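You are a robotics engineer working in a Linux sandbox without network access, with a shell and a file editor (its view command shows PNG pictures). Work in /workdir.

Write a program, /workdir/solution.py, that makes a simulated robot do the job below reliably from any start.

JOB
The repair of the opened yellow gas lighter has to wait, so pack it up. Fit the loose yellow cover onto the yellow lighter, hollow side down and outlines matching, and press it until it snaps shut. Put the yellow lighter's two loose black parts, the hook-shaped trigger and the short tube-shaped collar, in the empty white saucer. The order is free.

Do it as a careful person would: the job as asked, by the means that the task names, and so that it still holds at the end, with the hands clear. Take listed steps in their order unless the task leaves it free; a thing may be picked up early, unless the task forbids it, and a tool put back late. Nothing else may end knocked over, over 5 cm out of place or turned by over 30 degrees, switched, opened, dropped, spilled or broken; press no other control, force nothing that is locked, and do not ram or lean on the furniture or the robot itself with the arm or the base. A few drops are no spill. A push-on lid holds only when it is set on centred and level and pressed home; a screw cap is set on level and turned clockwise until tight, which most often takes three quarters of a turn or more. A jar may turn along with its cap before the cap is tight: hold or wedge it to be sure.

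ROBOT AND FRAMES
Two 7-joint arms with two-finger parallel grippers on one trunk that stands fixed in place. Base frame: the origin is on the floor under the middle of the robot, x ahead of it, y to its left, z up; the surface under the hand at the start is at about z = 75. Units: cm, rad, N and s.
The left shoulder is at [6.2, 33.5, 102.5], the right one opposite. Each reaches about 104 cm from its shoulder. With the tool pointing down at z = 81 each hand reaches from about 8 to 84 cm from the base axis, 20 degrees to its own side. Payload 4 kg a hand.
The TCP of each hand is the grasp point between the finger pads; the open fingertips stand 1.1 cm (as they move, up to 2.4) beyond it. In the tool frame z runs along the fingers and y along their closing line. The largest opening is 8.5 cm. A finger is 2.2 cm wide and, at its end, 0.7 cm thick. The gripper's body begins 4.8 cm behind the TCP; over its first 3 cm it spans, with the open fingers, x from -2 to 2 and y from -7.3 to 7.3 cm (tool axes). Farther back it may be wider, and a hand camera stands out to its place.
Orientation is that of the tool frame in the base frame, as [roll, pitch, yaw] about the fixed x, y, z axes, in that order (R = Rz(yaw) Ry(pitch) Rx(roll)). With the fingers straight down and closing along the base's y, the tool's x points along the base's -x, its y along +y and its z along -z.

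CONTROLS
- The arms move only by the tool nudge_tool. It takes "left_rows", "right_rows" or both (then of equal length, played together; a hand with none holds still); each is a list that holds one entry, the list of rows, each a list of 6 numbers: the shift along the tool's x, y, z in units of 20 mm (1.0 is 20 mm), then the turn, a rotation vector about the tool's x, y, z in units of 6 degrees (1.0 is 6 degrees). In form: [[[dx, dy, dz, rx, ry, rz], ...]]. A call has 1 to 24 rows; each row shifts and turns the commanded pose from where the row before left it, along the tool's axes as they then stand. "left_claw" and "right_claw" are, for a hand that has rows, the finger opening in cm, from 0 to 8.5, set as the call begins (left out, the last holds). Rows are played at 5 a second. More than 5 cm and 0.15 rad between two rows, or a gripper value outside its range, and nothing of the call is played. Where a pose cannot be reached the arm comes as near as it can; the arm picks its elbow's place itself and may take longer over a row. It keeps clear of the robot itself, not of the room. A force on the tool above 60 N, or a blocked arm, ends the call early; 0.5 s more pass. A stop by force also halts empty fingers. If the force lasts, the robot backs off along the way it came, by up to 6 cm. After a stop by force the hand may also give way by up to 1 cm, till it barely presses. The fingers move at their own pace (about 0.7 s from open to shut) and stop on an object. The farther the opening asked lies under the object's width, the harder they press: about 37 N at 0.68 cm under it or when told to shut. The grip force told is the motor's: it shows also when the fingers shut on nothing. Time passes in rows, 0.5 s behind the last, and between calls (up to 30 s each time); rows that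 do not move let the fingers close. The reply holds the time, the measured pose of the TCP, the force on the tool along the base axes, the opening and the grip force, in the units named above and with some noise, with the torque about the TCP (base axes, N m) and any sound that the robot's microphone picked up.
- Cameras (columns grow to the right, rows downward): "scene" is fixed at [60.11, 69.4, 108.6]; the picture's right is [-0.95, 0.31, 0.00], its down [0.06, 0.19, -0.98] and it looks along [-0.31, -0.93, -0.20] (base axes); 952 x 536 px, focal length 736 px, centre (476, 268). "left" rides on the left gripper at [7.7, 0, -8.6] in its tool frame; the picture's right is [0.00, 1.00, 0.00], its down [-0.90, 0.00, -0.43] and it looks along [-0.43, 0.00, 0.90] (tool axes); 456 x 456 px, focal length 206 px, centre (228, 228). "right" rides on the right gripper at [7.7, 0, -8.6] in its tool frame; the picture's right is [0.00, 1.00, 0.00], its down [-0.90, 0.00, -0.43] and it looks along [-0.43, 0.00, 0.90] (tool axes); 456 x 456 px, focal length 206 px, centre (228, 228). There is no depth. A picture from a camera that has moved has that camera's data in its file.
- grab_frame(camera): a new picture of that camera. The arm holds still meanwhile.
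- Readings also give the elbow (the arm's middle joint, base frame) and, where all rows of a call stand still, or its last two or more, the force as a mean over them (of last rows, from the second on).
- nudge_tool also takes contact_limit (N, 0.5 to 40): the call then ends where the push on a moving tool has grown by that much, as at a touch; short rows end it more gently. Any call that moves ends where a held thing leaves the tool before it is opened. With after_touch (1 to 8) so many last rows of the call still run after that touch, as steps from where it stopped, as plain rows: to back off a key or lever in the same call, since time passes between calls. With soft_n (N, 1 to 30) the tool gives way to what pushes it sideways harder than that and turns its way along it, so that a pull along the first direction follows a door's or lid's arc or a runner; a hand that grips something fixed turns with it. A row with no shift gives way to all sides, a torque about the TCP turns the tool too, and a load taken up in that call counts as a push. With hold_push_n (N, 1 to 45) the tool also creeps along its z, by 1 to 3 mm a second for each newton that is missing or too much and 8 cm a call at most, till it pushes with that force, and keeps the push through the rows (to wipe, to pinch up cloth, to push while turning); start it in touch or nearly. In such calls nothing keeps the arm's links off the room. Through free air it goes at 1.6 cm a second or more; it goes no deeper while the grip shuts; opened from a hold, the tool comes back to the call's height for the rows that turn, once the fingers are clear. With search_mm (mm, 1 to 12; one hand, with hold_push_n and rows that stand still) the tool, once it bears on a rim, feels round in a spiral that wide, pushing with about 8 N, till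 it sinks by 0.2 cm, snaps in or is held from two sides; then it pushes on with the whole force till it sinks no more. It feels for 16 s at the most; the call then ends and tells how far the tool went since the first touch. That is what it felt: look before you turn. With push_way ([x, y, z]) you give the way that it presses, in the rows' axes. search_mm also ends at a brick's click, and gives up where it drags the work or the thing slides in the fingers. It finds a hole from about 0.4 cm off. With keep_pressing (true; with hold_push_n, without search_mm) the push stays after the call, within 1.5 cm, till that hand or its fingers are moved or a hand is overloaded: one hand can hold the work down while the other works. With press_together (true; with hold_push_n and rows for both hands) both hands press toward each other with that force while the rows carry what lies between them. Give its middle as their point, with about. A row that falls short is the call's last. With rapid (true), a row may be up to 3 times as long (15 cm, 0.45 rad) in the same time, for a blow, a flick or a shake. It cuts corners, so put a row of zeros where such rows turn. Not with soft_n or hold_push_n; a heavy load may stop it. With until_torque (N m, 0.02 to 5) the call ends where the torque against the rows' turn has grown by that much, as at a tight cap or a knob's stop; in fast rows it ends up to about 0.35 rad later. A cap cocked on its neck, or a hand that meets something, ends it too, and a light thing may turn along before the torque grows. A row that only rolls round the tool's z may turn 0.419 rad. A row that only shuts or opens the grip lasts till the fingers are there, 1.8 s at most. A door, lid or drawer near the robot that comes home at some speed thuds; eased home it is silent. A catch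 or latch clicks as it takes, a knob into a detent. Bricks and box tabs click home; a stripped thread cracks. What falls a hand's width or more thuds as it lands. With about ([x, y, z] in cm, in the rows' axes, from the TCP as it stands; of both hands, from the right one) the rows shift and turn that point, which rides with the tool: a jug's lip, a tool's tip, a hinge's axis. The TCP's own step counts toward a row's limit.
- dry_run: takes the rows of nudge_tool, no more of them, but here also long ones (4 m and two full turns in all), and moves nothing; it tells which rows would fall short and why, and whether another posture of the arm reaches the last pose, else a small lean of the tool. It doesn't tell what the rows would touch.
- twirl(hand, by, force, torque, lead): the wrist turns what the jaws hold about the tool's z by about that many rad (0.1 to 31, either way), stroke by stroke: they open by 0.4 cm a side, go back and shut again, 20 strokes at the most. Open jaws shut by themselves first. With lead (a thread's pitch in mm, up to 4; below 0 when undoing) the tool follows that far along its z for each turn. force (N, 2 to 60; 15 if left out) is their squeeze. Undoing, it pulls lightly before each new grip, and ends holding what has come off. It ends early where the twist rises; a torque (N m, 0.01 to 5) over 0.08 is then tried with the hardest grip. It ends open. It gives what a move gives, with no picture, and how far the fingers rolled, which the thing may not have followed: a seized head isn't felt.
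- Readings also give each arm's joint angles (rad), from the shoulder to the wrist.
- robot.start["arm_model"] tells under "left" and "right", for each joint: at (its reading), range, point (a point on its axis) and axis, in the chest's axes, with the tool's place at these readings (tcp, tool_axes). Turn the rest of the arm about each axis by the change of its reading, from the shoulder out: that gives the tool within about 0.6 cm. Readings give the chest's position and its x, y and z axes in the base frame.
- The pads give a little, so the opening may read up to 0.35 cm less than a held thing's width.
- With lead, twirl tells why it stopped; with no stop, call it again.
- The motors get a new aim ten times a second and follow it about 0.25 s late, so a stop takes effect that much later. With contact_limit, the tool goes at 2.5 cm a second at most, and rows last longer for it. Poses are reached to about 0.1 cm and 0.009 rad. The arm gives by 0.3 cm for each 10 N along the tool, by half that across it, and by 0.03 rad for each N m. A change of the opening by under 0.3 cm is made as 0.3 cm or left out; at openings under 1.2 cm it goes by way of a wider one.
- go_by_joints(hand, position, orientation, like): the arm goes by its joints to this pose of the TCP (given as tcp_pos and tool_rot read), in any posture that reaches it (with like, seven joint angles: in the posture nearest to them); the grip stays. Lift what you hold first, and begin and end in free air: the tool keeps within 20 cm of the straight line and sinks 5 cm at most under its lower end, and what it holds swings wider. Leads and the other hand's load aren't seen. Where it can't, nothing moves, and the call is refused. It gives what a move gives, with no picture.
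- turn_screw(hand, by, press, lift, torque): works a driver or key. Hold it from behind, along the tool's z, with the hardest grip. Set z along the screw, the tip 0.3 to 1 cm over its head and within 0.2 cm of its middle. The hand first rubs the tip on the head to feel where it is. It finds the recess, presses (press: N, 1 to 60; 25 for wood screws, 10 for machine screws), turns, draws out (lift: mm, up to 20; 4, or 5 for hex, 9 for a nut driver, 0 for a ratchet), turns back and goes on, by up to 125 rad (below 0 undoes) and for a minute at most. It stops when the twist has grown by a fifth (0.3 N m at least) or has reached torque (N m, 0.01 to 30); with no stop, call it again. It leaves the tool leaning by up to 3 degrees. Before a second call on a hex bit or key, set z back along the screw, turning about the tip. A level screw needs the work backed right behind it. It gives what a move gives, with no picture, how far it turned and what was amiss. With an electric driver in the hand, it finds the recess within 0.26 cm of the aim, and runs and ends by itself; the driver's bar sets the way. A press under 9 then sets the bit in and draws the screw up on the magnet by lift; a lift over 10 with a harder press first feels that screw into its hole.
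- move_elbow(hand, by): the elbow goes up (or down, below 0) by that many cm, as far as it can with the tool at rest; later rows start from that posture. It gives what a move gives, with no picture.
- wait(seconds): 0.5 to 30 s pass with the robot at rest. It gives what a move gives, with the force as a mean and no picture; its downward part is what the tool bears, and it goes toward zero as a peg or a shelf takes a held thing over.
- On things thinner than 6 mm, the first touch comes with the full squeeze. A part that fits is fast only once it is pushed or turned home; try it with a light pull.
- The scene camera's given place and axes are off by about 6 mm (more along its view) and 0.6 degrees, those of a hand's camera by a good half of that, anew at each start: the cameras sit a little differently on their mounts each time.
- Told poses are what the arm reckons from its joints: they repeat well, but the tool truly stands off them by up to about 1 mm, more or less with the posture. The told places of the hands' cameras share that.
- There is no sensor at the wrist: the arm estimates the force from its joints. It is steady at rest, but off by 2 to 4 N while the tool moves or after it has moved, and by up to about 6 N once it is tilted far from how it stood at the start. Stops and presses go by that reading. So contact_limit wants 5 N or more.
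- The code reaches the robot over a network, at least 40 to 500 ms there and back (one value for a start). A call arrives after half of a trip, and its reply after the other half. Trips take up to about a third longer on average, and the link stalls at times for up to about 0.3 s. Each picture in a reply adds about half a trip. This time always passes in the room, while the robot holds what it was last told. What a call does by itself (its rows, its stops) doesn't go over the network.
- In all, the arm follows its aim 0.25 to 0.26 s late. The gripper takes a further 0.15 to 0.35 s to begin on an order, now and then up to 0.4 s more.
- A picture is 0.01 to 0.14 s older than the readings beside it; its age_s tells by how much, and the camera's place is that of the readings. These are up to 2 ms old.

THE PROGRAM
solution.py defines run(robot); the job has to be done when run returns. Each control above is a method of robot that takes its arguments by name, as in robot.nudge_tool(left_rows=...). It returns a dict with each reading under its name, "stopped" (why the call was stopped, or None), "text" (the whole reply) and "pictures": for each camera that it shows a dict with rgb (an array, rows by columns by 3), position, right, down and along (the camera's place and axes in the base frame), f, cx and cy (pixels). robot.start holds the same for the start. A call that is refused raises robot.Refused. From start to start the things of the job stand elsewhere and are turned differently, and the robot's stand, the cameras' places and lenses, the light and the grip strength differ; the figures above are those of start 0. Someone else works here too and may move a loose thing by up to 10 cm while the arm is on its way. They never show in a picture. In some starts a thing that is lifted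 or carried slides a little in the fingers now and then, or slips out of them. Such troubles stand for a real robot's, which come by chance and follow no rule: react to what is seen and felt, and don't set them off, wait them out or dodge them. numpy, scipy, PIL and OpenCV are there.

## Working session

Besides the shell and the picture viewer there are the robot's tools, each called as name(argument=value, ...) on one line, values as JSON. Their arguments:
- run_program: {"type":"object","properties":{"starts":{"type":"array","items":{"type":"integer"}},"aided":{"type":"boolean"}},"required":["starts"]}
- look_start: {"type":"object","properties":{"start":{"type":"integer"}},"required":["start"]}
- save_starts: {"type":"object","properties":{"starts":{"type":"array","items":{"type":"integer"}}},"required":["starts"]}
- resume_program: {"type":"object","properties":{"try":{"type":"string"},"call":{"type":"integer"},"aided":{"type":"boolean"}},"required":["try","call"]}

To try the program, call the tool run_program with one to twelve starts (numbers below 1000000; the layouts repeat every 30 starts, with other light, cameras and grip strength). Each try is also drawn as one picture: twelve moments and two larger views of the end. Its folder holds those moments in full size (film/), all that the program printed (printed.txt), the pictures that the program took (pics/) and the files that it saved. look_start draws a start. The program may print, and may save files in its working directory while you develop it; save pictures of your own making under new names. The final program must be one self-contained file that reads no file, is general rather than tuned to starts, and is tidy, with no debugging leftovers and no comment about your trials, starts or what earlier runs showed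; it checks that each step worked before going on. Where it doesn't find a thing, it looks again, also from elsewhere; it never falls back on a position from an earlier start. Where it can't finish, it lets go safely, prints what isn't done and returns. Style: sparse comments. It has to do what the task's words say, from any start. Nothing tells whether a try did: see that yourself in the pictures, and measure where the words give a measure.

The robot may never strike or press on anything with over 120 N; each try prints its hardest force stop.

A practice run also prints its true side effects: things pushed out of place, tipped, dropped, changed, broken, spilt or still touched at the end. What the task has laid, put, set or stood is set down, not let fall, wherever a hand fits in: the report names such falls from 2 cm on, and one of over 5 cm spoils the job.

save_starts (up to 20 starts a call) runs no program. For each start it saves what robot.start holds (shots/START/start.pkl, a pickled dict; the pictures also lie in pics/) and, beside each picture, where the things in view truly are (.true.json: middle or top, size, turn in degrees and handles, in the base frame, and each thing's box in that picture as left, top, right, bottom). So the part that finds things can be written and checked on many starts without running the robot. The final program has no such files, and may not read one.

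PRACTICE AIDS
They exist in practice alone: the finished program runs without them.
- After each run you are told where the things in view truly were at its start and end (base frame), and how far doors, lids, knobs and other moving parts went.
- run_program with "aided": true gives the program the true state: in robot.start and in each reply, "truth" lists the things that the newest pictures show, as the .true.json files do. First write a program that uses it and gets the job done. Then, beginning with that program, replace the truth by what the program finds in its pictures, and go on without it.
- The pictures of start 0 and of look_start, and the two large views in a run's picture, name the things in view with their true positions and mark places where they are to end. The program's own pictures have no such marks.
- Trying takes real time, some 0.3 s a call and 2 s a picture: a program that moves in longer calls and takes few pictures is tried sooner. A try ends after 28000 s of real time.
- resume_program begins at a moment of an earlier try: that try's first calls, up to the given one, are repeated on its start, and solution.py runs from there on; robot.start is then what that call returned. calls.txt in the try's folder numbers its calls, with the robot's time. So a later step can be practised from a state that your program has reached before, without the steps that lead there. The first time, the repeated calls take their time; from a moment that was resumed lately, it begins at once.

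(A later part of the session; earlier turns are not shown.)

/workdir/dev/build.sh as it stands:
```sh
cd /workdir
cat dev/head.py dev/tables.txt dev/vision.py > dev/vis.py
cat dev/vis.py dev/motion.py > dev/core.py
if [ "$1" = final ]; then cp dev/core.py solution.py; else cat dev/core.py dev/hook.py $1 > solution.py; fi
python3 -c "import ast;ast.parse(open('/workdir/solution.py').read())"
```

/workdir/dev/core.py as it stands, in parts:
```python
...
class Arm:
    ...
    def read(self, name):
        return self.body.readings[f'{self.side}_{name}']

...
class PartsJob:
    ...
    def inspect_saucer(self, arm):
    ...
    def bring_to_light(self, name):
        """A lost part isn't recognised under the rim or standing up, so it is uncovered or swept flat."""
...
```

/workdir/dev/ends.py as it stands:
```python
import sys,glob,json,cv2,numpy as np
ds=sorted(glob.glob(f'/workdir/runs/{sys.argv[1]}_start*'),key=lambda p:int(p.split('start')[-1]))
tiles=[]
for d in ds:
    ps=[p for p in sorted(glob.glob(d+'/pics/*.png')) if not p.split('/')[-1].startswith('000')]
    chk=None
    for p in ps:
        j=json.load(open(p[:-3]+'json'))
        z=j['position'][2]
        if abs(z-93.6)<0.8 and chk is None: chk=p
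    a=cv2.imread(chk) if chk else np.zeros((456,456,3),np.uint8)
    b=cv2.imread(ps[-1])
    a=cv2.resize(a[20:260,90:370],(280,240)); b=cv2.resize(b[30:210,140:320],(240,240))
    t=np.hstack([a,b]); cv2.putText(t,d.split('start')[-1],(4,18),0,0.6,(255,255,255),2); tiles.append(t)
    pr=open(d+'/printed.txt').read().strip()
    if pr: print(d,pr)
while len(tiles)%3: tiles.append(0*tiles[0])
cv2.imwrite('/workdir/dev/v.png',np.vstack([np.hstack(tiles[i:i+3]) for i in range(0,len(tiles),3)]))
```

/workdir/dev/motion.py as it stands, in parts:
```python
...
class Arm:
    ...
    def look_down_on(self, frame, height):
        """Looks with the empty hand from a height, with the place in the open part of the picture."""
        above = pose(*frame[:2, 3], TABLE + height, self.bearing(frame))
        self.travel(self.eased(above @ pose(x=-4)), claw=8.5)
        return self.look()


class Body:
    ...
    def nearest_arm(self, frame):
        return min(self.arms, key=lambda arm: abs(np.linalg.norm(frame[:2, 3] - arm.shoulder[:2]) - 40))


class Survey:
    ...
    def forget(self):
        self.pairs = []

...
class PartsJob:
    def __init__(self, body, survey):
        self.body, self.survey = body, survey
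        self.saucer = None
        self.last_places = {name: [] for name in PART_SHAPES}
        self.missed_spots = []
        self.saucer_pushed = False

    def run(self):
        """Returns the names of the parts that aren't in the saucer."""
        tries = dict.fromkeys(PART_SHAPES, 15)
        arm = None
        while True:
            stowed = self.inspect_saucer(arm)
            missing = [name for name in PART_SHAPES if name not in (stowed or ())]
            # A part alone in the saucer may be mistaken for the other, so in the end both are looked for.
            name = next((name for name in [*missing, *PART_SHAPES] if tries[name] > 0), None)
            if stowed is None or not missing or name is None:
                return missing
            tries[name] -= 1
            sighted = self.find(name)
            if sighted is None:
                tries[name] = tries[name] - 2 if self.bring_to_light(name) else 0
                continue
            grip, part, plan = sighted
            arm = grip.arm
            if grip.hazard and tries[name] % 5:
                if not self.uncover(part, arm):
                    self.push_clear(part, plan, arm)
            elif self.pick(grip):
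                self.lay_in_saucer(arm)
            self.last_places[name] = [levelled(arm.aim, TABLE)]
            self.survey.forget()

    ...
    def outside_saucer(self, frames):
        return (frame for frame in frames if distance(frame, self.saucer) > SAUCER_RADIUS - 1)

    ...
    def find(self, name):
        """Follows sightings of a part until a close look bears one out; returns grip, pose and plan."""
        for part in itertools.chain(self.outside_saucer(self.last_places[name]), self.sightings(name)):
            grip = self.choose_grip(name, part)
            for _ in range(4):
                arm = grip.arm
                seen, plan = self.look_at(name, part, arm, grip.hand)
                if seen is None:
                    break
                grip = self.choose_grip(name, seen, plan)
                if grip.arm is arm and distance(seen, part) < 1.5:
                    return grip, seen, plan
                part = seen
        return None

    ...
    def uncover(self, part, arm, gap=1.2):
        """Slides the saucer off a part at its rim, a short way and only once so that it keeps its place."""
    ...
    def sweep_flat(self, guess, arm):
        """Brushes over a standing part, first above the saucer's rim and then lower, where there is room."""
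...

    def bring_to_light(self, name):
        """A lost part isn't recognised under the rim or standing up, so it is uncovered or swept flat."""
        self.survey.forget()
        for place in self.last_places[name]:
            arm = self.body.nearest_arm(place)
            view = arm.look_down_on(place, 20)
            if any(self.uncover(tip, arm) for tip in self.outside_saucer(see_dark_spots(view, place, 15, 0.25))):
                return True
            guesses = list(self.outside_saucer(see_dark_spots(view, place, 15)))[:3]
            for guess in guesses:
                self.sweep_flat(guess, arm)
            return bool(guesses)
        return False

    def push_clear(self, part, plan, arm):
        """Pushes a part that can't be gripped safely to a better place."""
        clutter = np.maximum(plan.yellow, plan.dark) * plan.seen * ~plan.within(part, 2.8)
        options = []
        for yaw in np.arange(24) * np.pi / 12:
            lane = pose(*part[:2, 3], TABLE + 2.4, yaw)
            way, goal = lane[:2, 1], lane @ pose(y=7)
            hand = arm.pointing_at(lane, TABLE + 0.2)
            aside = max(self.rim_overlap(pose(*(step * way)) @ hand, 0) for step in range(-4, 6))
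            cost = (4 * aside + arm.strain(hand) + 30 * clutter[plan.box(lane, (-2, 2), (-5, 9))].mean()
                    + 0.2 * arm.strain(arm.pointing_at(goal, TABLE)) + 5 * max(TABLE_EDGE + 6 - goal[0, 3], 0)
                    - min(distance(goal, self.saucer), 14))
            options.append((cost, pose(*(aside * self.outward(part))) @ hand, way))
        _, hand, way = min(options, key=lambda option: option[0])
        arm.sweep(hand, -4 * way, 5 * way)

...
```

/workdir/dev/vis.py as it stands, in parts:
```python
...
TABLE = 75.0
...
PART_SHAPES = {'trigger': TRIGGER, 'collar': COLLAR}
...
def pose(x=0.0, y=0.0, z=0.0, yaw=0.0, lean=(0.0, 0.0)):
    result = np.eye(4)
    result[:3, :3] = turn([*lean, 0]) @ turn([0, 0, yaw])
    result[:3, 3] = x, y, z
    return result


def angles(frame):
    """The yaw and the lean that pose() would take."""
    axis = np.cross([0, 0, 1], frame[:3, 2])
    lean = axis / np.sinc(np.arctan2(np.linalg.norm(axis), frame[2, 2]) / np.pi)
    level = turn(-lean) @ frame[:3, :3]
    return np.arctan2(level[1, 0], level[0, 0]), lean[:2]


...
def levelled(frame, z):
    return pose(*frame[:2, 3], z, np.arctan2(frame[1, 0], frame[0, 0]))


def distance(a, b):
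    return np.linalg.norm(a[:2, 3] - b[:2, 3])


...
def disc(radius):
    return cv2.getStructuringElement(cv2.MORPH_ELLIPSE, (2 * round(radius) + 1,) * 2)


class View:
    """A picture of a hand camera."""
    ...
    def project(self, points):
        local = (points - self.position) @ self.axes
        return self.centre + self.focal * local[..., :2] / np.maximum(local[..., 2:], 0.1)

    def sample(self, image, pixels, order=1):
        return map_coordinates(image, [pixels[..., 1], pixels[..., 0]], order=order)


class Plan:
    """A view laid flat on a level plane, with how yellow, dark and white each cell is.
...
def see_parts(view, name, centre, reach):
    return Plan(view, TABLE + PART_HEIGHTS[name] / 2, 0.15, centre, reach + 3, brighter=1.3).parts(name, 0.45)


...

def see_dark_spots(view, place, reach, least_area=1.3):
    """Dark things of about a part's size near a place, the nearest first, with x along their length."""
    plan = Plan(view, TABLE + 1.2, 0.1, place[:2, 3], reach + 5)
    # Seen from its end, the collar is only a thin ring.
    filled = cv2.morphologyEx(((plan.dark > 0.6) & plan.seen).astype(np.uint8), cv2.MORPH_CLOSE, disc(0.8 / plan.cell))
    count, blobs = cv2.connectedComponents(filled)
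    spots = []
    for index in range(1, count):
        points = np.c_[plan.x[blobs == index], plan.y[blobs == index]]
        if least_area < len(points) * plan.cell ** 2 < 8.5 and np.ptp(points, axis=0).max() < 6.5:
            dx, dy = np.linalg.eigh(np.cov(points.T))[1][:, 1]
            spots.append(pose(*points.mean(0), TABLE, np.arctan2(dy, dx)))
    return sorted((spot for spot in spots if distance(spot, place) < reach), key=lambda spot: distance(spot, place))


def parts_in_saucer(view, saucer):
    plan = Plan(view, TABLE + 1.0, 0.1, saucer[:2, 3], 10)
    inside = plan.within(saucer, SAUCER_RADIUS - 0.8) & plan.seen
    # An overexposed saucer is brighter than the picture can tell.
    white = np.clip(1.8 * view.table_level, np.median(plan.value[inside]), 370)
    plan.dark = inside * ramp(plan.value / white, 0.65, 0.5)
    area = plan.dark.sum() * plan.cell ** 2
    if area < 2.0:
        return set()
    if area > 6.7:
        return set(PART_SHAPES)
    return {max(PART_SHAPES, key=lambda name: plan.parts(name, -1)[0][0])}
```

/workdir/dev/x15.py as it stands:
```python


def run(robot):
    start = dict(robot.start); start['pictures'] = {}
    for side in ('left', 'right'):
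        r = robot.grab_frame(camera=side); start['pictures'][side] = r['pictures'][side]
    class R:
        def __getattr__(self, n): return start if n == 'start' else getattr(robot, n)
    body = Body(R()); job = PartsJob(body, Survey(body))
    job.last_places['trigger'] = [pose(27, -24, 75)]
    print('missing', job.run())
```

View /workdir/dev/v.png

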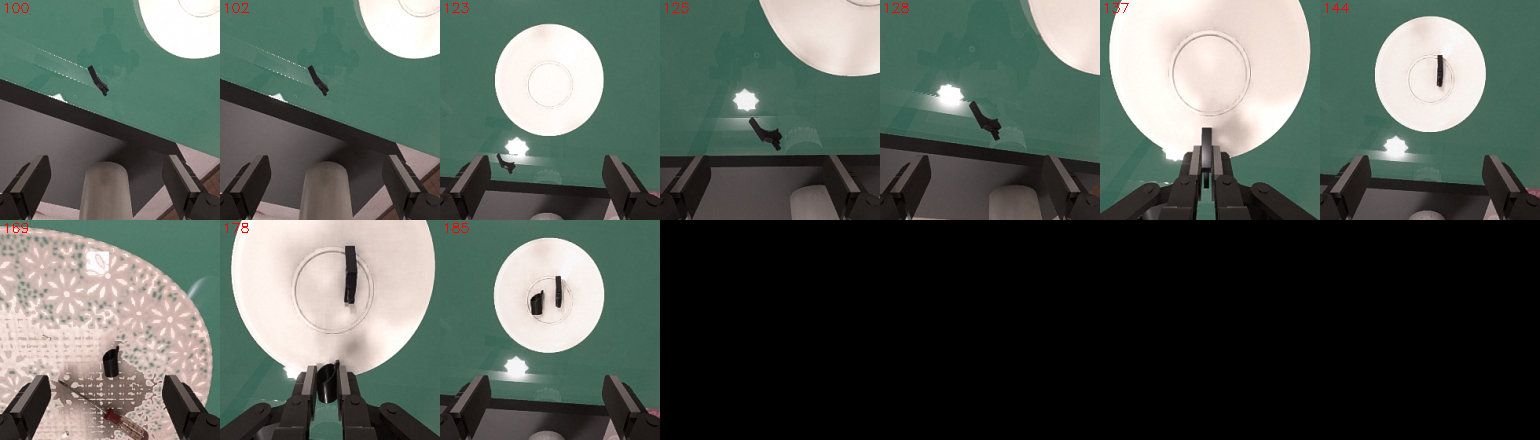

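```bash
cd /workdir; python3 - <<'E'
s=open('dev/x15.py').read()
s=s.replace("    print('missing', job.run())\n","""    job.inspect_saucer(None); job.bring_to_light('trigger')
    print([(t['centre'], t['yaw'], t['tilt']) for t in robot.grab_frame(camera='right')['truth'] if t['name'] == 'lighter trigger'])
    print('missing', job.run())
""")
open('dev/x15.py','w').write(s)
E
sh dev/build.sh dev/x15.py
```

```text
(no output)
```

resume_program(try="075_start482", call=79, aided=true)

```text
start 482: the program ran to its end; ended at 330 s after 103 calls; force stops 0; side effects: none; picture: runs/077_start482/film.png
truly, at the start (base frame, cm): gas lighter middle [38.1, 5.5, 75.7], turned 0.0 degrees; lighter trigger middle [24.5, -11.2, 75.4], turned -25.0 degrees; parts saucer middle [39.4, -30.6, 76.0], turned -164.0 degrees; lighter collar middle [69.0, -6.6, 75.9], turned -174.0 degrees; ignition wire middle [35.5, 5.8, 76.1]; gas hose middle [34.8, 5.5, 75.6]; lighter cover middle [37.5, 18.7, 75.5], turned -90.0 degrees; yellow lighter igniter button middle [32.7, 6.1, 75.9], slid to -0.0 (shut 0.0, open 0.4); yellow lighter gas lever middle [31.6, 5.1, 76.1], slid to -0.0 (shut 0.0, open 0.4); yellow lighter flame lever middle [30.7, 3.8, 75.9], turned to 0.0 degrees (shut -14.0, open 14.0); nozzle insulator middle [58.7, -0.5, 75.4], turned -62.0 degrees; can cap middle [75.0, -48.0, 91.1], turned 110.0 degrees; small screwdriver middle [62.5, -5.7, 75.8], turned 51.0 degrees; lace mat middle [65.0, 5.0, 75.0], its own corners [[52.6, 22.3, 75.0], [52.6, -12.4, 75.0], [77.4, -12.4, 75.0], [77.4, 22.3, 75.0]], 100% lying open; tape roll middle [62.2, 29.5, 76.3], turned -70.0 degrees; butane can middle [75.0, -48.0, 82.8], turned 110.0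 degrees
truly, at the end (base frame, cm): gas lighter middle [38.1, 5.4, 75.7], turned 0.0 degrees; lighter trigger middle [39.8, -31.9, 76.0], turned 105.0 degrees; parts saucer middle [39.4, -30.6, 76.0], turned -164.0 degrees; lighter collar middle [39.0, -28.5, 76.4], turned -171.0 degrees; pliers middle [54.8, 51.2, 75.8], turned -22.0 degrees; tweezers middle [55.5, 42.6, 75.4], turned -8.0 degrees; tweezer arm middle [55.0, 43.1, 75.4], turned to -0.0 degrees (shut 0.0, open 4.0); candle snuffer middle [53.6, -56.7, 76.6], turned -78.0 degrees; small screwdriver middle [62.5, -5.7, 75.8], turned 51.0 degrees; lighter cover middle [32.5, 5.4, 76.4], turned 0.0 degrees; yellow lighter igniter button middle [32.7, 6.1, 75.9], slid to -0.0 (shut 0.0, open 0.4); nozzle insulator middle [58.7, -0.5, 75.4], turned -62.0 degrees; sponge middle [63.0, -61.0, 76.6]; butane can middle [75.0, -48.0, 82.8], turned 110.0 degrees; tape roll middle [62.2, 29.5, 76.3], turned -70.0 degrees
truly, parts that move: yellow lighter igniter button slides from 0 (shut) to 4 (open) mm: -0 at the start, -0 to -0 on the way, -0 at the end; yellow lighter gas lever slides from 0 (shut) to 4 (open) mm: -0 at the start, -0 to -0 on the way, -0 at the end; yellow lighter flame lever turns from -14 (shut) to 14 (open) degrees: 0 at the start, 0 to 0 on the way, 0 at the end; tweezer arm turns from 0 (shut) to 4 (open) degrees: -0 at the start, -0 to -0 on the way, -0 at the end
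[([24.3, -23.6, 75.4], 112.0, 180)]
missing []
```

```bash
cd /workdir; sh dev/build.sh final; cat > dev/t22.py <<'E'
import sys,json,cv2,glob,numpy as np
sys.path.insert(0,'/workdir/dev')
from vis import *
from multiprocessing import Pool
def load(p,o=8.5):
    j=json.load(open(p[:-3]+'json')); j['rgb']=cv2.imread(p)[...,::-1]; return View(j,o)
def work(d):
    ps=[p for p in sorted(glob.glob(d+'/pics/*.png')) if not p.split('/')[-1].startswith('000')]
    out=[]; n=0; closed=False
    for p in ps:
        z=json.load(open(p[:-3]+'json'))['position'][2]
        if abs(z-93.6)<0.8: closed=True
        if not closed or not 93<z<112: continue
        v=load(p); c=v.position[:2]+(z-75)*0.2*v.axes[:2,2]/np.linalg.norm(v.axes[:2,2])
        n+=1
        for s in see_dark_spots(v,pose(*c,75),13):
            if any(distance(f,s)<2 for nm in PART_SHAPES for _,f in see_parts(v,nm,s[:2,3],2)): continue
            u=v.project(np.r_[s[:2,3],76.2]).astype(int)
            im=cv2.copyMakeBorder(v.rgb[...,::-1].astype(np.uint8),40,40,40,40,0)[u[1]:u[1]+80,u[0]:u[0]+80].copy()
            cv2.circle(im,(40,40),14,(0,0,255),1); out.append(im)
    return n,out
ds=[d for d in sorted(glob.glob('/workdir/runs/07[45]_*')) if '482' not in d]
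r=Pool(8).map(work,ds); ts=[t for _,o in r for t in o]; print(sum(n for n,_ in r),len(ts))
ts=ts[:54]
while len(ts)%18 or not ts: ts.append(np.zeros((80,80,3),np.uint8))
cv2.imwrite('/workdir/dev/v.png',np.vstack([np.hstack(ts[i:i+18]) for i in range(0,len(ts),18)]))
E
python3 dev/t22.py
```

```text
111 15
```

View /workdir/dev/v.png

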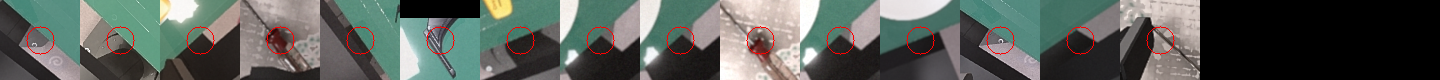

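```bash
cd /workdir; python3 - <<'E'
v=open('dev/vision.py').read()
i=v.index("def see_dark_spots"); j=v.index("def parts_in_saucer")
v=v[:i]+'''def see_dark_spots(view, place, reach, least_area=1.3):
    """Black things of about a part's size near a place, the nearest first, with x along their length."""
    plan = Plan(view, TABLE + 1.2, 0.1, place[:2, 3], reach + 5)
    # Seen from its end, the collar is only a thin ring.
    filled = cv2.morphologyEx(((plan.dark > 0.6) & plan.seen).astype(np.uint8), cv2.MORPH_CLOSE, disc(0.8 / plan.cell))
    count, blobs = cv2.connectedComponents(filled)
    cut_off = blobs[cv2.dilate((~plan.seen).astype(np.uint8), disc(2)) > 0]
    spots = []
    for index in np.setdiff1d(np.arange(1, count), cut_off):
        points = np.c_[plan.x[blobs == index], plan.y[blobs == index]]
        warmth = view.sample(view.warmth, view.project(np.c_[points, np.full(len(points), plan.z)]))
        if least_area < len(points) * plan.cell ** 2 < 8.5 and np.ptp(points, axis=0).max() < 6.5 and warmth.mean() < 12:
            dx, dy = np.linalg.eigh(np.cov(points.T))[1][:, 1]
            spots.append(pose(*points.mean(0), TABLE, np.arctan2(dy, dx)))
    return sorted((spot for spot in spots if distance(spot, place) < reach), key=lambda spot: distance(spot, place))


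'''+v[j:]
v=v.replace("""        if least_area < len(points) * plan.cell ** 2 < 8.5 and np.ptp(points, axis=0).max() < 6.5 and warmth.mean() < 12:
""","""        area, length = len(points) * plan.cell ** 2, np.ptp(points, axis=0).max()
        if least_area < area < 8.5 and length < 6.5 and warmth.mean() < 12:
""")
open('dev/vision.py','w').write(v)
s=open('dev/motion.py').read()
def rep(a,b):
    global s
    assert s.count(a)==1,a
    s=s.replace(a,b)
rep("self.last_places = {name: [] for name in PART_SHAPES}","self.trails = {name: [] for name in PART_SHAPES}")
rep("""            self.last_places[name] = [levelled(arm.aim, TABLE)]
""","""            way_back = np.linspace(arm.aim[:2, 3], part[:2, 3], 1 + round(distance(arm.aim, part) / 15))
            self.trails[name] = [pose(*point, TABLE, angles(arm.aim)[0]) for point in way_back]
""")
rep("self.outside_saucer(self.last_places[name])","self.outside_saucer(self.trails[name][:1])")
i=s.index("    def bring_to_light"); j=s.index("    def push_clear")
s=s[:i]+'''    def bring_to_light(self, name):
        """Searches along the way a lost part was carried, since under the rim or upright it isn't recognised."""
        self.survey.forget()
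        swept = []
        for place in self.trails[name]:
            arm = self.body.nearest_arm(place)
            view = arm.look_down_on(place, 20)
            if any(self.uncover(tip, arm) for tip in self.outside_saucer(see_dark_spots(view, place, 15, 0.25))):
                return True
            for guess in self.outside_saucer(see_dark_spots(view, place, 15)):
                if all(distance(guess, earlier) > 3 for earlier in swept):
                    self.sweep_flat(guess, arm)
                    swept.append(guess)
        return bool(swept)

'''+s[j:]
open('dev/motion.py','w').write(s)
E
sed -i 's/last_places/trails/g' dev/x13.py dev/x14.py dev/x15.py; sh dev/build.sh final; python3 dev/t22.py; cat > dev/t21.py <<'E'
import sys,json,cv2,glob,numpy as np
sys.path.insert(0,'/workdir/dev')
from vis import *
def load(p,o=8.5):
    j=json.load(open(p[:-3]+'json')); j['rgb']=cv2.imread(p)[...,::-1]; return View(j,o)
for d,ns,c,a in (('070_start2',(173,166),(31,-33),1.3),('072_start2',(126,119,123),(33,-34),0.25),('075_start482',(201,203,301,303),(25,-24),1.3),('071_start8',(178,190),(41,-27),0.25),('075_start482',(125,199),(69,-6.6),1.3)):
    for n in ns:
        v=load(f'/workdir/runs/{d}/pics/{n:03d}_right.png')
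        print(d,n,[s[:2,3].round(1).tolist() for s in see_dark_spots(v,pose(*c,75),15,a)])
E
python3 dev/t21.py
```

```text
111 8
070_start2 173 [[31.0, -33.0]]
070_start2 166 [[31.0, -32.8]]
072_start2 126 [[33.0, -34.0]]
072_start2 119 [[32.7, -33.5]]
072_start2 123 [[32.7, -33.3]]
075_start482 201 [[25.5, -23.7]]
075_start482 203 [[25.5, -23.7]]
075_start482 301 [[25.5, -23.7]]
075_start482 303 [[25.5, -23.7]]
071_start8 178 [[40.7, -28.3]]
071_start8 190 [[41.4, -26.9]]
075_start482 125 [[69.0, -6.0]]
075_start482 199 [[69.0, -6.1]]
```

View /workdir/dev/v.png

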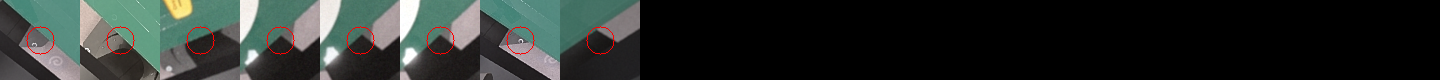

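```bash
cd /workdir; sed -i 's/\[pose(27, -24, 75)\]/[pose(38, -45, 75), pose(32, -31, 75), pose(26, -17, 75)]/' dev/x15.py; sh dev/build.sh dev/x15.py; tail -5 solution.py
```

```text
    body = Body(R()); job = PartsJob(body, Survey(body))
    job.trails['trigger'] = [pose(38, -45, 75), pose(32, -31, 75), pose(26, -17, 75)]
    job.inspect_saucer(None); job.bring_to_light('trigger')
    print([(t['centre'], t['yaw'], t['tilt']) for t in robot.grab_frame(camera='right')['truth'] if t['name'] == 'lighter trigger'])
    print('missing', job.run())
```

resume_program(try="075_start482", call=79, aided=true)

```text
start 482: the program ran to its end; ended at 376 s after 135 calls; force stops 0; side effects: none; picture: runs/078_start482/film.png
truly, at the start (base frame, cm): gas lighter middle [38.1, 5.5, 75.7], turned 0.0 degrees; lighter trigger middle [24.5, -11.2, 75.4], turned -25.0 degrees; parts saucer middle [39.4, -30.6, 76.0], turned -164.0 degrees; lighter collar middle [69.0, -6.6, 75.9], turned -174.0 degrees; ignition wire middle [35.5, 5.8, 76.1]; gas hose middle [34.8, 5.5, 75.6]; lighter cover middle [37.5, 18.7, 75.5], turned -90.0 degrees; yellow lighter igniter button middle [32.7, 6.1, 75.9], slid to -0.0 (shut 0.0, open 0.4); yellow lighter gas lever middle [31.6, 5.1, 76.1], slid to -0.0 (shut 0.0, open 0.4); yellow lighter flame lever middle [30.7, 3.8, 75.9], turned to 0.0 degrees (shut -14.0, open 14.0); nozzle insulator middle [58.7, -0.5, 75.4], turned -62.0 degrees; can cap middle [75.0, -48.0, 91.1], turned 110.0 degrees; small screwdriver middle [62.5, -5.7, 75.8], turned 51.0 degrees; lace mat middle [65.0, 5.0, 75.0], its own corners [[52.6, 22.3, 75.0], [52.6, -12.4, 75.0], [77.4, -12.4, 75.0], [77.4, 22.3, 75.0]], 100%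 lying open; tape roll middle [62.2, 29.5, 76.3], turned -70.0 degrees; butane can middle [75.0, -48.0, 82.8], turned 110.0 degrees
truly, at the end (base frame, cm): gas lighter middle [38.1, 5.4, 75.7], turned 0.0 degrees; lighter trigger middle [39.8, -31.9, 76.0], turned 105.0 degrees; parts saucer middle [39.4, -30.6, 76.0], turned -164.0 degrees; lighter collar middle [39.0, -28.4, 76.4], turned -171.0 degrees; pliers middle [54.8, 51.2, 75.8], turned -22.0 degrees; tweezers middle [55.5, 42.6, 75.4], turned -8.0 degrees; tweezer arm middle [55.0, 43.1, 75.4], turned to -0.0 degrees (shut 0.0, open 4.0); candle snuffer middle [53.6, -56.7, 76.6], turned -78.0 degrees; small screwdriver middle [62.5, -5.7, 75.8], turned 51.0 degrees; lighter cover middle [32.5, 5.4, 76.4], turned 0.0 degrees; ignition wire middle [35.5, 5.7, 76.1]; yellow lighter igniter button middle [32.7, 6.1, 75.9], slid to -0.0 (shut 0.0, open 0.4); nozzle insulator middle [58.7, -0.5, 75.4], turned -62.0 degrees; sponge middle [63.0, -61.0, 76.6]; butane can middle [75.0, -48.0, 82.8], turned 110.0 degrees; tape roll middle [62.2, 29.5, 76.3], turned -70.0 degrees
truly, parts that move: yellow lighter igniter button slides from 0 (shut) to 4 (open) mm: -0 at the start, -0 to -0 on the way, -0 at the end; yellow lighter gas lever slides from 0 (shut) to 4 (open) mm: -0 at the start, -0 to -0 on the way, -0 at the end; yellow lighter flame lever turns from -14 (shut) to 14 (open) degrees: 0 at the start, 0 to 0 on the way, 0 at the end; tweezer arm turns from 0 (shut) to 4 (open) degrees: -0 at the start, -0 to -0 on the way, -0 at the end
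[([24.3, -23.6, 75.4], 112.0, 180)]
missing []
```

```bash
cd /workdir; sh dev/build.sh final; awk 'length>120{print FILENAME": "FNR": "length}' solution.py; grep -c "last_places\|truth\|pickle\|trace" solution.py; cp solution.py dev/final_v7.py; cp dev/motion.py dev/motion_v7.py; cp dev/vision.py dev/vision_v7.py; wc -l solution.py; ls runs | sed 's/.*start//' | sort -n | uniq | tail -3 | tr '\n' ' '
```

```text
0
1162 solution.py
1003 1012 1017 
```

run_program(starts=[500,501,502,503,504,505,506,507,508,509])

```text
start 500: the program ran to its end; ended at 182 s after 103 calls; force stops 0; side effects: none; picture: runs/079_start500/film.png
truly, at the start (base frame, cm): gas lighter middle [42.4, 9.3, 75.7], turned -5.0 degrees; lighter trigger middle [47.0, -6.8, 75.4], turned -90.0 degrees; parts saucer middle [45.3, -24.8, 76.0], turned -81.0 degrees; lighter collar middle [74.0, -1.6, 75.9], turned -174.0 degrees; lighter cover middle [42.5, 23.7, 75.5], turned -90.0 degrees; small screwdriver middle [67.5, -0.7, 75.8], turned 51.0 degrees; ignition wire middle [39.8, 9.9, 76.1]; gas hose middle [39.0, 9.6, 75.6]; yellow lighter gas lever middle [35.8, 9.5, 76.1], slid to -0.0 (shut 0.0, open 0.4); tape roll middle [67.2, 34.5, 76.3], turned -70.0 degrees; yellow lighter flame lever middle [34.8, 8.3, 75.9], turned to 0.0 degrees (shut -14.0, open 14.0); nozzle insulator middle [63.7, 4.5, 75.4], turned -62.0 degrees; tweezers middle [60.5, 47.6, 75.4], turned -8.0 degrees; lace mat middle [70.0, 10.0, 75.0], its own corners [[57.6, 27.3, 75.0], [57.6, -7.4, 75.0], [82.4, -7.4, 75.0], [82.4, 27.3, 75.0]], 100% lying open; tweezer arm middle [60.0, 48.1, 75.4], turned to -0.0 degrees (shut 0.0, open 4.0); can cap middle [80.0, -43.0, 91.1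], turned 110.0 degrees
truly, at the end (base frame, cm): gas lighter middle [42.5, 9.3, 75.7], turned -5.0 degrees; lighter trigger middle [45.2, -26.4, 76.0], turned -88.0 degrees; parts saucer middle [45.3, -24.8, 76.0], turned -81.0 degrees; lighter collar middle [44.5, -22.9, 76.4], turned -161.0 degrees; tweezers middle [60.5, 47.6, 75.4], turned -8.0 degrees; pliers middle [59.8, 56.2, 75.8], turned -22.0 degrees; tweezer arm middle [60.0, 48.1, 75.4], turned to -0.0 degrees (shut 0.0, open 4.0)
truly, parts that move: yellow lighter gas lever slides from 0 (shut) to 4 (open) mm: -0 at the start, -0 to -0 on the way, -0 at the end; yellow lighter flame lever turns from -14 (shut) to 14 (open) degrees: 0 at the start, 0 to 0 on the way, 0 at the end; tweezer arm turns from 0 (shut) to 4 (open) degrees: -0 at the start, -0 to -0 on the way, -0 at the end; yellow lighter igniter button slides from 0 (shut) to 4 (open) mm: -0 at the start, -0 to -0 on the way, -0 at the end

start 501: the program ran to its end; ended at 214 s after 123 calls; force stops 0; side effects: none; picture: runs/079_start501/film.png
truly, at the start (base frame, cm): gas lighter middle [42.5, 2.9, 75.7], turned 20.0 degrees; lighter trigger middle [44.5, -8.9, 75.4], turned -30.0 degrees; parts saucer middle [42.4, -41.2, 76.0], turned 51.0 degrees; lighter collar middle [74.0, -6.6, 75.9], turned -174.0 degrees; lighter cover middle [42.5, 18.7, 75.5], turned -90.0 degrees; ignition wire middle [39.9, 2.3, 76.1]; gas hose middle [39.3, 1.7, 75.6]; yellow lighter igniter button middle [37.2, 1.6, 75.9], slid to -0.0 (shut 0.0, open 0.4); yellow lighter gas lever middle [36.5, 0.3, 76.1], slid to -0.0 (shut 0.0, open 0.4); yellow lighter flame lever middle [36.0, -1.3, 75.9], turned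 to 0.0 degrees (shut -14.0, open 14.0); small screwdriver middle [67.5, -5.7, 75.8], turned 51.0 degrees; nozzle insulator middle [63.7, -0.5, 75.4], turned -62.0 degrees; lace mat middle [70.0, 5.0, 75.0], its own corners [[57.6, 22.3, 75.0], [57.6, -12.3, 75.0], [82.4, -12.3, 75.0], [82.4, 22.3, 75.0]], 100% lying open; tape roll middle [67.2, 29.5, 76.3], turned -70.0 degrees; can cap middle [80.0, -48.0, 91.1], turned 110.0 degrees; candle snuffer middle [58.6, -56.6, 76.6], turned -78.0 degrees
truly, at the end (base frame, cm): gas lighter middle [42.5, 2.8, 75.7], turned 21.0 degrees; lighter trigger middle [41.9, -43.3, 76.0], turned -114.0 degrees; parts saucer middle [42.3, -41.5, 76.0], turned 51.0 degrees; lighter collar middle [42.6, -40.5, 76.4], turned 166.0 degrees; pliers middle [59.8, 51.3, 75.8], turned -22.0 degrees; tweezers middle [60.5, 42.6, 75.4], turned -8.0 degrees; candle snuffer middle [58.6, -56.6, 76.6], turned -78.0 degrees; tweezer arm middle [60.0, 43.1, 75.4], turned to -0.0 degrees (shut 0.0, open 4.0)
truly, parts that move: yellow lighter igniter button slides from 0 (shut) to 4 (open) mm: -0 at the start, -0 to -0 on the way, -0 at the end; yellow lighter gas lever slides from 0 (shut) to 4 (open) mm: -0 at the start, -0 to -0 on the way, -0 at the end; yellow lighter flame lever turns from -14 (shut) to 14 (open) degrees: 0 at the start, 0 to 0 on the way, 0 at the end; tweezer arm turns from 0 (shut) to 4 (open) degrees: -0 at the start, -0 to -0 on the way, -0 at the end

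start 502: the program ran to its end; ended at 223 s after 120 calls; force stops 0; side effects: none; picture: runs/079_start502/film.png
truly, at the start (base frame, cm): gas lighter middle [46.3, 7.6, 75.7], turned 178.0 degrees; lighter trigger middle [51.4, -0.2, 75.4], turned 53.0 degrees; parts saucer middle [44.0, -19.6, 76.0], turned -73.0 degrees; lighter collar middle [79.0, -1.6, 75.9], turned -174.0 degrees; lighter cover middle [47.5, 23.7, 75.5], turned -90.0 degrees; yellow lighter flame lever middle [53.8, 9.0, 75.9], turned to 0.0 degrees (shut -14.0, open 14.0); yellow lighter gas lever middle [52.8, 7.7, 76.1], slid to -0.0 (shut 0.0, open 0.4); ignition wire middle [48.9, 7.2, 76.1]; gas hose middle [49.6, 7.5, 75.7]; tape roll middle [72.2, 34.5, 76.3], turned -70.0 degrees; small screwdriver middle [72.5, -0.7, 75.8], turned 51.0 degrees; tweezers middle [65.5, 47.6, 75.4], turned -8.0 degrees; tweezer arm middle [65.0, 48.1, 75.4], turned to -0.0 degrees (shut 0.0, open 4.0); candle snuffer middle [63.6, -51.7, 76.6], turned -78.0 degrees; can cap middle [85.0, -43.0, 91.1], turned 110.0 degrees; nozzle insulator middle [68.7, 4.5, 75.4], turned -62.0 degrees
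truly, at the end (base frame, cm): gas lighter middle [46.2, 7.7, 75.7], turned 177.0 degrees; lighter trigger middle [44.7, -21.1, 76.0], turned 99.0 degrees; parts saucer middle [44.0, -19.7, 76.0], turned -73.0 degrees; lighter collar middle [43.2, -18.7, 76.3], turned -160.0 degrees; candle snuffer middle [63.6, -51.7, 76.6], turned -78.0 degrees
truly, parts that move: yellow lighter flame lever turns from -14 (shut) to 14 (open) degrees: 0 at the start, 0 to 0 on the way, 0 at the end; yellow lighter gas lever slides from 0 (shut) to 4 (open) mm: -0 at the start, -0 to -0 on the way, -0 at the end; tweezer arm turns from 0 (shut) to 4 (open) degrees: -0 at the start, -0 to -0 on the way, -0 at the end; yellow lighter igniter button slides from 0 (shut) to 4 (open) mm: -0 at the start, -0 to -0 on the way, -0 at the end

start 503: the program ran to its end; ended at 189 s after 105 calls; force stops 0; side effects: none; picture: runs/079_start503/film.png
truly, at the start (base frame, cm): gas lighter middle [43.1, 10.5, 75.7], turned 0.0 degrees; lighter trigger middle [39.9, 2.7, 75.4], turned -112.0 degrees; parts saucer middle [42.4, -24.9, 76.0], turned 36.0 degrees; lighter collar middle [74.0, -1.6, 75.9], turned -174.0 degrees; small screwdriver middle [67.5, -0.7, 75.8], turned 51.0 degrees; lighter cover middle [42.5, 23.7, 75.5], turned -90.0 degrees; ignition wire middle [40.5, 10.8, 76.1]; yellow lighter igniter button middle [37.7, 11.1, 75.9], slid to -0.0 (shut 0.0, open 0.4); yellow lighter gas lever middle [36.6, 10.1, 76.1], slid to -0.0 (shut 0.0, open 0.4); gas hose middle [39.8, 10.5, 75.6]; nozzle insulator middle [63.7, 4.5, 75.4], turned -62.0 degrees; yellow lighter flame lever middle [35.7, 8.8, 75.9], turned to 0.0 degrees (shut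 -14.0, open 14.0); can cap middle [80.0, -43.0, 91.1], turned 110.0 degrees; lace mat middle [70.0, 10.0, 75.0], its own corners [[57.6, 27.3, 75.0], [57.6, -7.3, 75.0], [82.4, -7.3, 75.0], [82.4, 27.3, 75.0]], 100% lying open; case screw middle [76.6, 5.4, 75.2], turned -117.0 degrees; butane can middle [80.0, -43.0, 82.8], turned 110.0 degrees
truly, at the end (base frame, cm): gas lighter middle [43.2, 10.6, 75.7], turned 0.0 degrees; lighter trigger middle [42.3, -26.3, 76.0], turned -87.0 degrees; parts saucer middle [42.4, -24.9, 76.0], turned 36.0 degrees; lighter collar middle [41.0, -23.0, 76.4], turned -163.0 degrees; candle snuffer middle [58.6, -51.6, 76.6], turned -78.0 degrees; tweezers middle [60.5, 47.6, 75.4], turned -8.0 degrees
truly, parts that move: yellow lighter igniter button slides from 0 (shut) to 4 (open) mm: -0 at the start, -0 to -0 on the way, -0 at the end; yellow lighter gas lever slides from 0 (shut) to 4 (open) mm: -0 at the start, -0 to -0 on the way, -0 at the end; yellow lighter flame lever turns from -14 (shut) to 14 (open) degrees: 0 at the start, 0 to 0 on the way, 0 at the end; tweezer arm turns from 0 (shut) to 4 (open) degrees: -0 at the start, -0 to -0 on the way, -0 at the end

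start 504: the program ran to its end; ended at 294 s after 177 calls; force stops 0; side effects: none; picture: runs/079_start504/film.png
truly, at the start (base frame, cm): gas lighter middle [48.1, 5.5, 75.7], turned 0.0 degrees; lighter trigger middle [54.2, -1.0, 75.4], turned -114.0 degrees; parts saucer middle [51.5, -35.3, 76.0], turned 48.0 degrees; lighter collar middle [79.0, -6.6, 75.9], turned -174.0 degrees; lighter cover middle [47.5, 18.7, 75.5], turned -90.0 degrees; ignition wire middle [45.5, 5.8, 76.1]; yellow lighter flame lever middle [40.7, 3.8, 75.9], turned to 0.0 degrees (shut -14.0, open 14.0); tape roll middle [72.2, 29.5, 76.3], turned -70.0 degrees; tweezers middle [65.5, 42.6, 75.4], turned -8.0 degrees; tweezer arm middle [65.0, 43.1, 75.4], turned to -0.0 degrees (shut 0.0, open 4.0); small screwdriver middle [72.5, -5.7, 75.8], turned 51.0 degrees; nozzle insulator middle [68.7, -0.5, 75.4], turned -62.0 degrees; lace mat middle [75.0, 5.0, 75.0], its own corners [[62.6, 22.3, 75.0], [62.6, -12.3, 75.0], [87.4, -12.3, 75.0], [87.4, 22.3, 75.0]], 100% lying open; pliers middle [64.8, 51.3, 75.8], turned -22.0 degrees
truly, at the end (base frame, cm): gas lighter middle [48.1, 5.5, 75.7], turned 0.0 degrees; lighter trigger middle [51.7, -36.6, 76.0], turned -103.0 degrees; parts saucer middle [51.5, -35.3, 76.0], turned 48.0 degrees; lighter collar middle [51.1, -33.2, 76.4], turned -179.0 degrees; tweezers middle [65.5, 42.6, 75.4], turned -8.0 degrees; candle snuffer middle [63.6, -56.6, 76.6], turned -78.0 degrees
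truly, parts that move: yellow lighter flame lever turns from -14 (shut) to 14 (open) degrees: 0 at the start, 0 to 0 on the way, 0 at the end; tweezer arm turns from 0 (shut) to 4 (open) degrees: -0 at the start, -0 to -0 on the way, -0 at the end; yellow lighter gas lever slides from 0 (shut) to 4 (open) mm: -0 at the start, -0 to -0 on the way, -0 at the end; yellow lighter igniter button slides from 0 (shut) to 4 (open) mm: -0 at the start, -0 to -0 on the way, -0 at the end

start 505: the program ran to its end; ended at 209 s after 108 calls; force stops 0; side effects: none; picture: runs/079_start505/film.png
truly, at the start (base frame, cm): gas lighter middle [48.1, 5.5, 75.7], turned 0.0 degrees; lighter trigger middle [53.9, -2.4, 75.4], turned -43.0 degrees; parts saucer middle [43.6, -30.7, 76.0], turned 138.0 degrees; lighter collar middle [79.0, -6.6, 75.9], turned -174.0 degrees; ignition wire middle [45.5, 5.8, 76.1]; lighter cover middle [47.5, 18.7, 75.5], turned -90.0 degrees; yellow lighter flame lever middle [40.7, 3.8, 75.9], turned to 0.0 degrees (shut -14.0, open 14.0); nozzle insulator middle [68.7, -0.5, 75.4], turned -62.0 degrees
truly, at the end (base frame, cm): gas lighter middle [48.2, 5.4, 75.7], turned 0.0 degrees; lighter trigger middle [43.4, -32.3, 76.0], turned -94.0 degrees; parts saucer middle [43.6, -30.8, 76.0], turned 139.0 degrees; lighter collar middle [42.4, -28.8, 76.4], turned -173.0 degrees; tweezers middle [65.5, 42.6, 75.4], turned -8.0 degrees; candle snuffer middle [63.6, -56.7, 76.6], turned -78.0 degrees; tweezer arm middle [65.0, 43.1, 75.4], turned to -0.0 degrees (shut 0.0, open 4.0)
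truly, parts that move: yellow lighter flame lever turns from -14 (shut) to 14 (open) degrees: 0 at the start, 0 to 0 on the way, 0 at the end; tweezer arm turns from 0 (shut) to 4 (open) degrees: -0 at the start, -0 to -0 on the way, -0 at the end; yellow lighter gas lever slides from 0 (shut) to 4 (open) mm: -0 at the start, -0 to -0 on the way, -0 at the end; yellow lighter igniter button slides from 0 (shut) to 4 (open) mm: -0 at the start, -0 to -0 on the way, -0 at the end

start 506: the program ran to its end; ended at 280 s after 152 calls; force stops 0; side effects: none; picture: runs/079_start506/film.png
truly, at the start (base frame, cm): gas lighter middle [41.0, 13.4, 75.7], turned 13.0 degrees; lighter trigger middle [36.0, -2.7, 75.4], turned -160.0 degrees; parts saucer middle [45.6, -26.2, 76.0], turned -71.0 degrees; lighter collar middle [74.0, 3.4, 75.9], turned -174.0 degrees; small screwdriver middle [67.5, 4.3, 75.8], turned 51.0 degrees; lighter cover middle [42.5, 28.7, 75.5], turned -90.0 degrees; ignition wire middle [38.4, 13.1, 76.1]; gas hose middle [37.7, 12.6, 75.6]; yellow lighter igniter button middle [35.6, 12.8, 75.9], slid to -0.0 (shut 0.0, open 0.4); yellow lighter gas lever middle [34.7, 11.5, 76.1], slid to -0.0 (shut 0.0, open 0.4); can cap middle [80.0, -38.0, 91.1], turned 110.0 degrees; yellow lighter flame lever middle [34.2, 10.0, 75.9], turned to 0.0 degrees (shut -14.0, open 14.0); tape roll middle [67.2, 39.5, 76.3], turned -70.0 degrees; butane can middle [80.0, -38.0, 82.8], turned 110.0 degrees; lace mat middle [70.0, 15.0, 75.0], its own corners [[57.6, 32.3, 75.0], [57.6, -2.4, 75.0], [82.4, -2.4, 75.0], [82.4, 32.3, 75.0]], 100% lying open; candle snuffer middle [58.6, -46.7, 76.6], turned -78.0 degrees
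truly, at the end (base frame, cm): gas lighter middle [41.1, 13.5, 75.7], turned 14.0 degrees; lighter trigger middle [45.4, -28.3, 76.0], turned 89.0 degrees; parts saucer middle [45.6, -26.6, 76.0], turned -70.0 degrees; lighter collar middle [43.9, -25.5, 76.3], turned -166.0 degrees; candle snuffer middle [58.6, -46.7, 76.6], turned -78.0 degrees; tweezers middle [60.5, 52.6, 75.4], turned -8.0 degrees; tweezer arm middle [60.0, 53.1, 75.4], turned to -0.0 degrees (shut 0.0, open 4.0); pliers middle [59.8, 61.2, 75.8], turned -22.0 degrees; spray bottle trigger middle [74.7, -60.1, 97.5], turned to -0.0 degrees (shut 0.0, open 20.0); sponge middle [68.0, -51.0, 76.6]
truly, parts that move: yellow lighter igniter button slides from 0 (shut) to 4 (open) mm: -0 at the start, -0 to -0 on the way, -0 at the end; yellow lighter gas lever slides from 0 (shut) to 4 (open) mm: -0 at the start, -0 to -0 on the way, -0 at the end; yellow lighter flame lever turns from -14 (shut) to 14 (open) degrees: 0 at the start, 0 to 0 on the way, 0 at the end; tweezer arm turns from 0 (shut) to 4 (open) degrees: -0 at the start, -0 to -0 on the way, -0 at the end; spray bottle trigger turns from 0 (shut) to 20 (open) degrees: -0 at the start, -0 to -0 on the way, -0 at the end

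start 507: the program ran to its end; ended at 214 s after 121 calls; force stops 0; side effects: none; picture: runs/079_start507/film.png
truly, at the start (base frame, cm): gas lighter middle [40.2, 7.3, 75.7], turned 35.0 degrees; lighter trigger middle [48.8, 25.0, 75.4], turned 147.0 degrees; parts saucer middle [48.9, -19.8, 76.0], turned -74.0 degrees; lighter collar middle [74.0, 3.4, 75.9], turned -174.0 degrees; lighter cover middle [42.5, 28.7, 75.5], turned -90.0 degrees; tape roll middle [67.2, 39.5, 76.3], turned -70.0 degrees; lace mat middle [70.0, 15.0, 75.0], its own corners [[57.6, 32.3, 75.0], [57.6, -2.3, 75.0], [82.4, -2.3, 75.0], [82.4, 32.3, 75.0]], 100% lying open; small screwdriver middle [67.5, 4.3, 75.8], turned 51.0 degrees; nozzle insulator middle [63.7, 9.5, 75.4], turned -62.0 degrees; tweezers middle [60.5, 52.6, 75.4], turned -8.0 degrees; tweezer arm middle [60.0, 53.1, 75.4], turned to -0.0 degrees (shut 0.0, open 4.0); yellow lighter flame lever middle [35.0, 1.7, 75.9], turned to 0.0 degrees (shut -14.0, open 14.0); tape tile middle [73.5, 47.5, 75.1], turned -82.0 degrees; ignition wire middle [37.9, 6.0, 76.1]; yellow lighter gas lever middle [35.0, 3.3, 76.1], slid to -0.0 (shut 0.0, open 0.4); gas hose middle [37.5, 5.4, 75.6]
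truly, at the end (base frame, cm): gas lighter middle [40.3, 7.3, 75.7], turned 35.0 degrees; lighter trigger middle [48.5, -21.4, 76.0], turned 97.0 degrees; parts saucer middle [48.9, -19.8, 76.0], turned -74.0 degrees; lighter collar middle [47.5, -18.3, 76.4], turned -162.0 degrees; tweezers middle [60.5, 52.6, 75.4], turned -8.0 degrees; tweezer arm middle [60.0, 53.1, 75.4], turned to -0.0 degrees (shut 0.0, open 4.0); pliers middle [59.8, 61.3, 75.8], turned -22.0 degrees
truly, parts that move: tweezer arm turns from 0 (shut) to 4 (open) degrees: -0 at the start, -0 to -0 on the way, -0 at the end; yellow lighter flame lever turns from -14 (shut) to 14 (open) degrees: 0 at the start, 0 to 0 on the way, 0 at the end; yellow lighter gas lever slides from 0 (shut) to 4 (open) mm: -0 at the start, -0 to -0 on the way, -0 at the end; yellow lighter igniter button slides from 0 (shut) to 4 (open) mm: -0 at the start, -0 to -0 on the way, -0 at the end

start 508: the program ran to its end; ended at 193 s after 110 calls; force stops 0; side effects: none; picture: runs/079_start508/film.png
truly, at the start (base frame, cm): gas lighter middle [43.1, 5.5, 75.7], turned 0.0 degrees; lighter trigger middle [45.3, -3.4, 75.4], turned 88.0 degrees; parts saucer middle [36.9, -33.1, 76.0], turned 20.0 degrees; lighter collar middle [74.0, -6.6, 75.9], turned -174.0 degrees; lighter cover middle [42.5, 18.7, 75.5], turned -90.0 degrees; ignition wire middle [40.5, 5.8, 76.1]; gas hose middle [39.8, 5.5, 75.6]; yellow lighter igniter button middle [37.7, 6.1, 75.9], slid to -0.0 (shut 0.0, open 0.4); yellow lighter gas lever middle [36.6, 5.1, 76.1], slid to -0.0 (shut 0.0, open 0.4); yellow lighter flame lever middle [35.7, 3.8, 75.9], turned to 0.0 degrees (shut -14.0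, open 14.0); tape roll middle [67.2, 29.5, 76.3], turned -70.0 degrees; nozzle insulator middle [63.7, -0.5, 75.4], turned -62.0 degrees; lace mat middle [70.0, 5.0, 75.0], its own corners [[57.6, 22.3, 75.0], [57.6, -12.3, 75.0], [82.4, -12.3, 75.0], [82.4, 22.3, 75.0]], 100% lying open; small screwdriver middle [67.5, -5.7, 75.8], turned 51.0 degrees; tweezers middle [60.5, 42.6, 75.4], turned -8.0 degrees; tweezer arm middle [60.0, 43.1, 75.4], turned to -0.0 degrees (shut 0.0, open 4.0)
truly, at the end (base frame, cm): gas lighter middle [43.1, 5.4, 75.7], turned 0.0 degrees; lighter trigger middle [35.9, -34.8, 76.0], turned 84.0 degrees; parts saucer middle [36.8, -33.4, 76.0], turned 22.0 degrees; lighter collar middle [36.0, -31.4, 76.4], turned 180.0 degrees; tweezers middle [60.5, 42.6, 75.4], turned -8.0 degrees; candle snuffer middle [58.6, -56.6, 76.6], turned -78.0 degrees; tweezer arm middle [60.0, 43.1, 75.4], turned to -0.0 degrees (shut 0.0, open 4.0)
truly, parts that move: yellow lighter igniter button slides from 0 (shut) to 4 (open) mm: -0 at the start, -0 to -0 on the way, -0 at the end; yellow lighter gas lever slides from 0 (shut) to 4 (open) mm: -0 at the start, -0 to -0 on the way, -0 at the end; yellow lighter flame lever turns from -14 (shut) to 14 (open) degrees: 0 at the start, 0 to 0 on the way, 0 at the end; tweezer arm turns from 0 (shut) to 4 (open) degrees: -0 at the start, -0 to -0 on the way, -0 at the end

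start 509: the program ran to its end; ended at 222 s after 103 calls; force stops 0; side effects: none; picture: runs/079_start509/film.png
truly, at the start (base frame, cm): gas lighter middle [38.1, 5.5, 75.7], turned 0.0 degrees; lighter trigger middle [35.6, -3.6, 75.4], turned 140.0 degrees; parts saucer middle [33.5, -17.3, 76.0], turned -173.0 degrees; lighter collar middle [69.0, -6.6, 75.9], turned -174.0 degrees; small screwdriver middle [62.5, -5.7, 75.8], turned 51.0 degrees; lighter cover middle [37.5, 18.7, 75.5], turned -90.0 degrees; tape roll middle [62.2, 29.5, 76.3], turned -70.0 degrees; nozzle insulator middle [58.7, -0.5, 75.4], turned -62.0 degrees; tweezers middle [55.5, 42.6, 75.4], turned -8.0 degrees; tweezer arm middle [55.0, 43.1, 75.4], turned to -0.0 degrees (shut 0.0, open 4.0); tape strip middle [66.6, 35.4, 75.3], turned -82.0 degrees; ignition wire middle [35.5, 5.8, 76.1]; tape strip middle [66.4, 37.2, 75.3], turned -82.0 degrees; gas hose middle [34.8, 5.5, 75.6]; yellow lighter igniter button middle [32.7, 6.1, 75.9], slid to -0.0 (shut 0.0, open 0.4); lace mat middle [65.0, 5.0, 75.0], its own corners [[52.6, 22.3, 75.0], [52.6, -12.3, 75.0], [77.4, -12.3, 75.0], [77.4, 22.3, 75.0]], 100% lying open
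truly, at the end (base frame, cm): gas lighter middle [38.2, 5.5, 75.7], turned 0.0 degrees; lighter trigger middle [33.4, -17.8, 76.0], turned 111.0 degrees; parts saucer middle [33.1, -16.8, 76.0], turned -173.0 degrees; lighter collar middle [31.6, -14.9, 76.3], turned -148.0 degrees; pliers middle [54.8, 51.3, 75.8], turned -22.0 degrees; tweezers middle [55.5, 42.6, 75.4], turned -8.0 degrees; candle snuffer middle [53.6, -56.6, 76.6], turned -78.0 degrees; tweezer arm middle [55.0, 43.1, 75.4], turned to -0.0 degrees (shut 0.0, open 4.0); tape roll middle [62.2, 29.5, 76.3], turned -70.0 degrees
truly, parts that move: tweezer arm turns from 0 (shut) to 4 (open) degrees: -0 at the start, -0 to -0 on the way, -0 at the end; yellow lighter igniter button slides from 0 (shut) to 4 (open) mm: -0 at the start, -0 to -0 on the way, -0 at the end; yellow lighter gas lever slides from 0 (shut) to 4 (open) mm: -0 at the start, -0 to -0 on the way, -0 at the end; yellow lighter flame lever turns from -14 (shut) to 14 (open) degrees: 0 at the start, 0 to 0 on the way, 0 at the end
```

```bash
cd /workdir; cmp solution.py dev/final_v7.py && echo "solution.py is v7"; python3 dev/ends.py 079; python3 -c "
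import cv2
im=cv2.imread('/workdir/dev/v.png'); cv2.imwrite('/workdir/dev/v.png',cv2.resize(im,None,fx=0.8,fy=0.8,interpolation=cv2.INTER_AREA))"
```

```text
solution.py is v7
```

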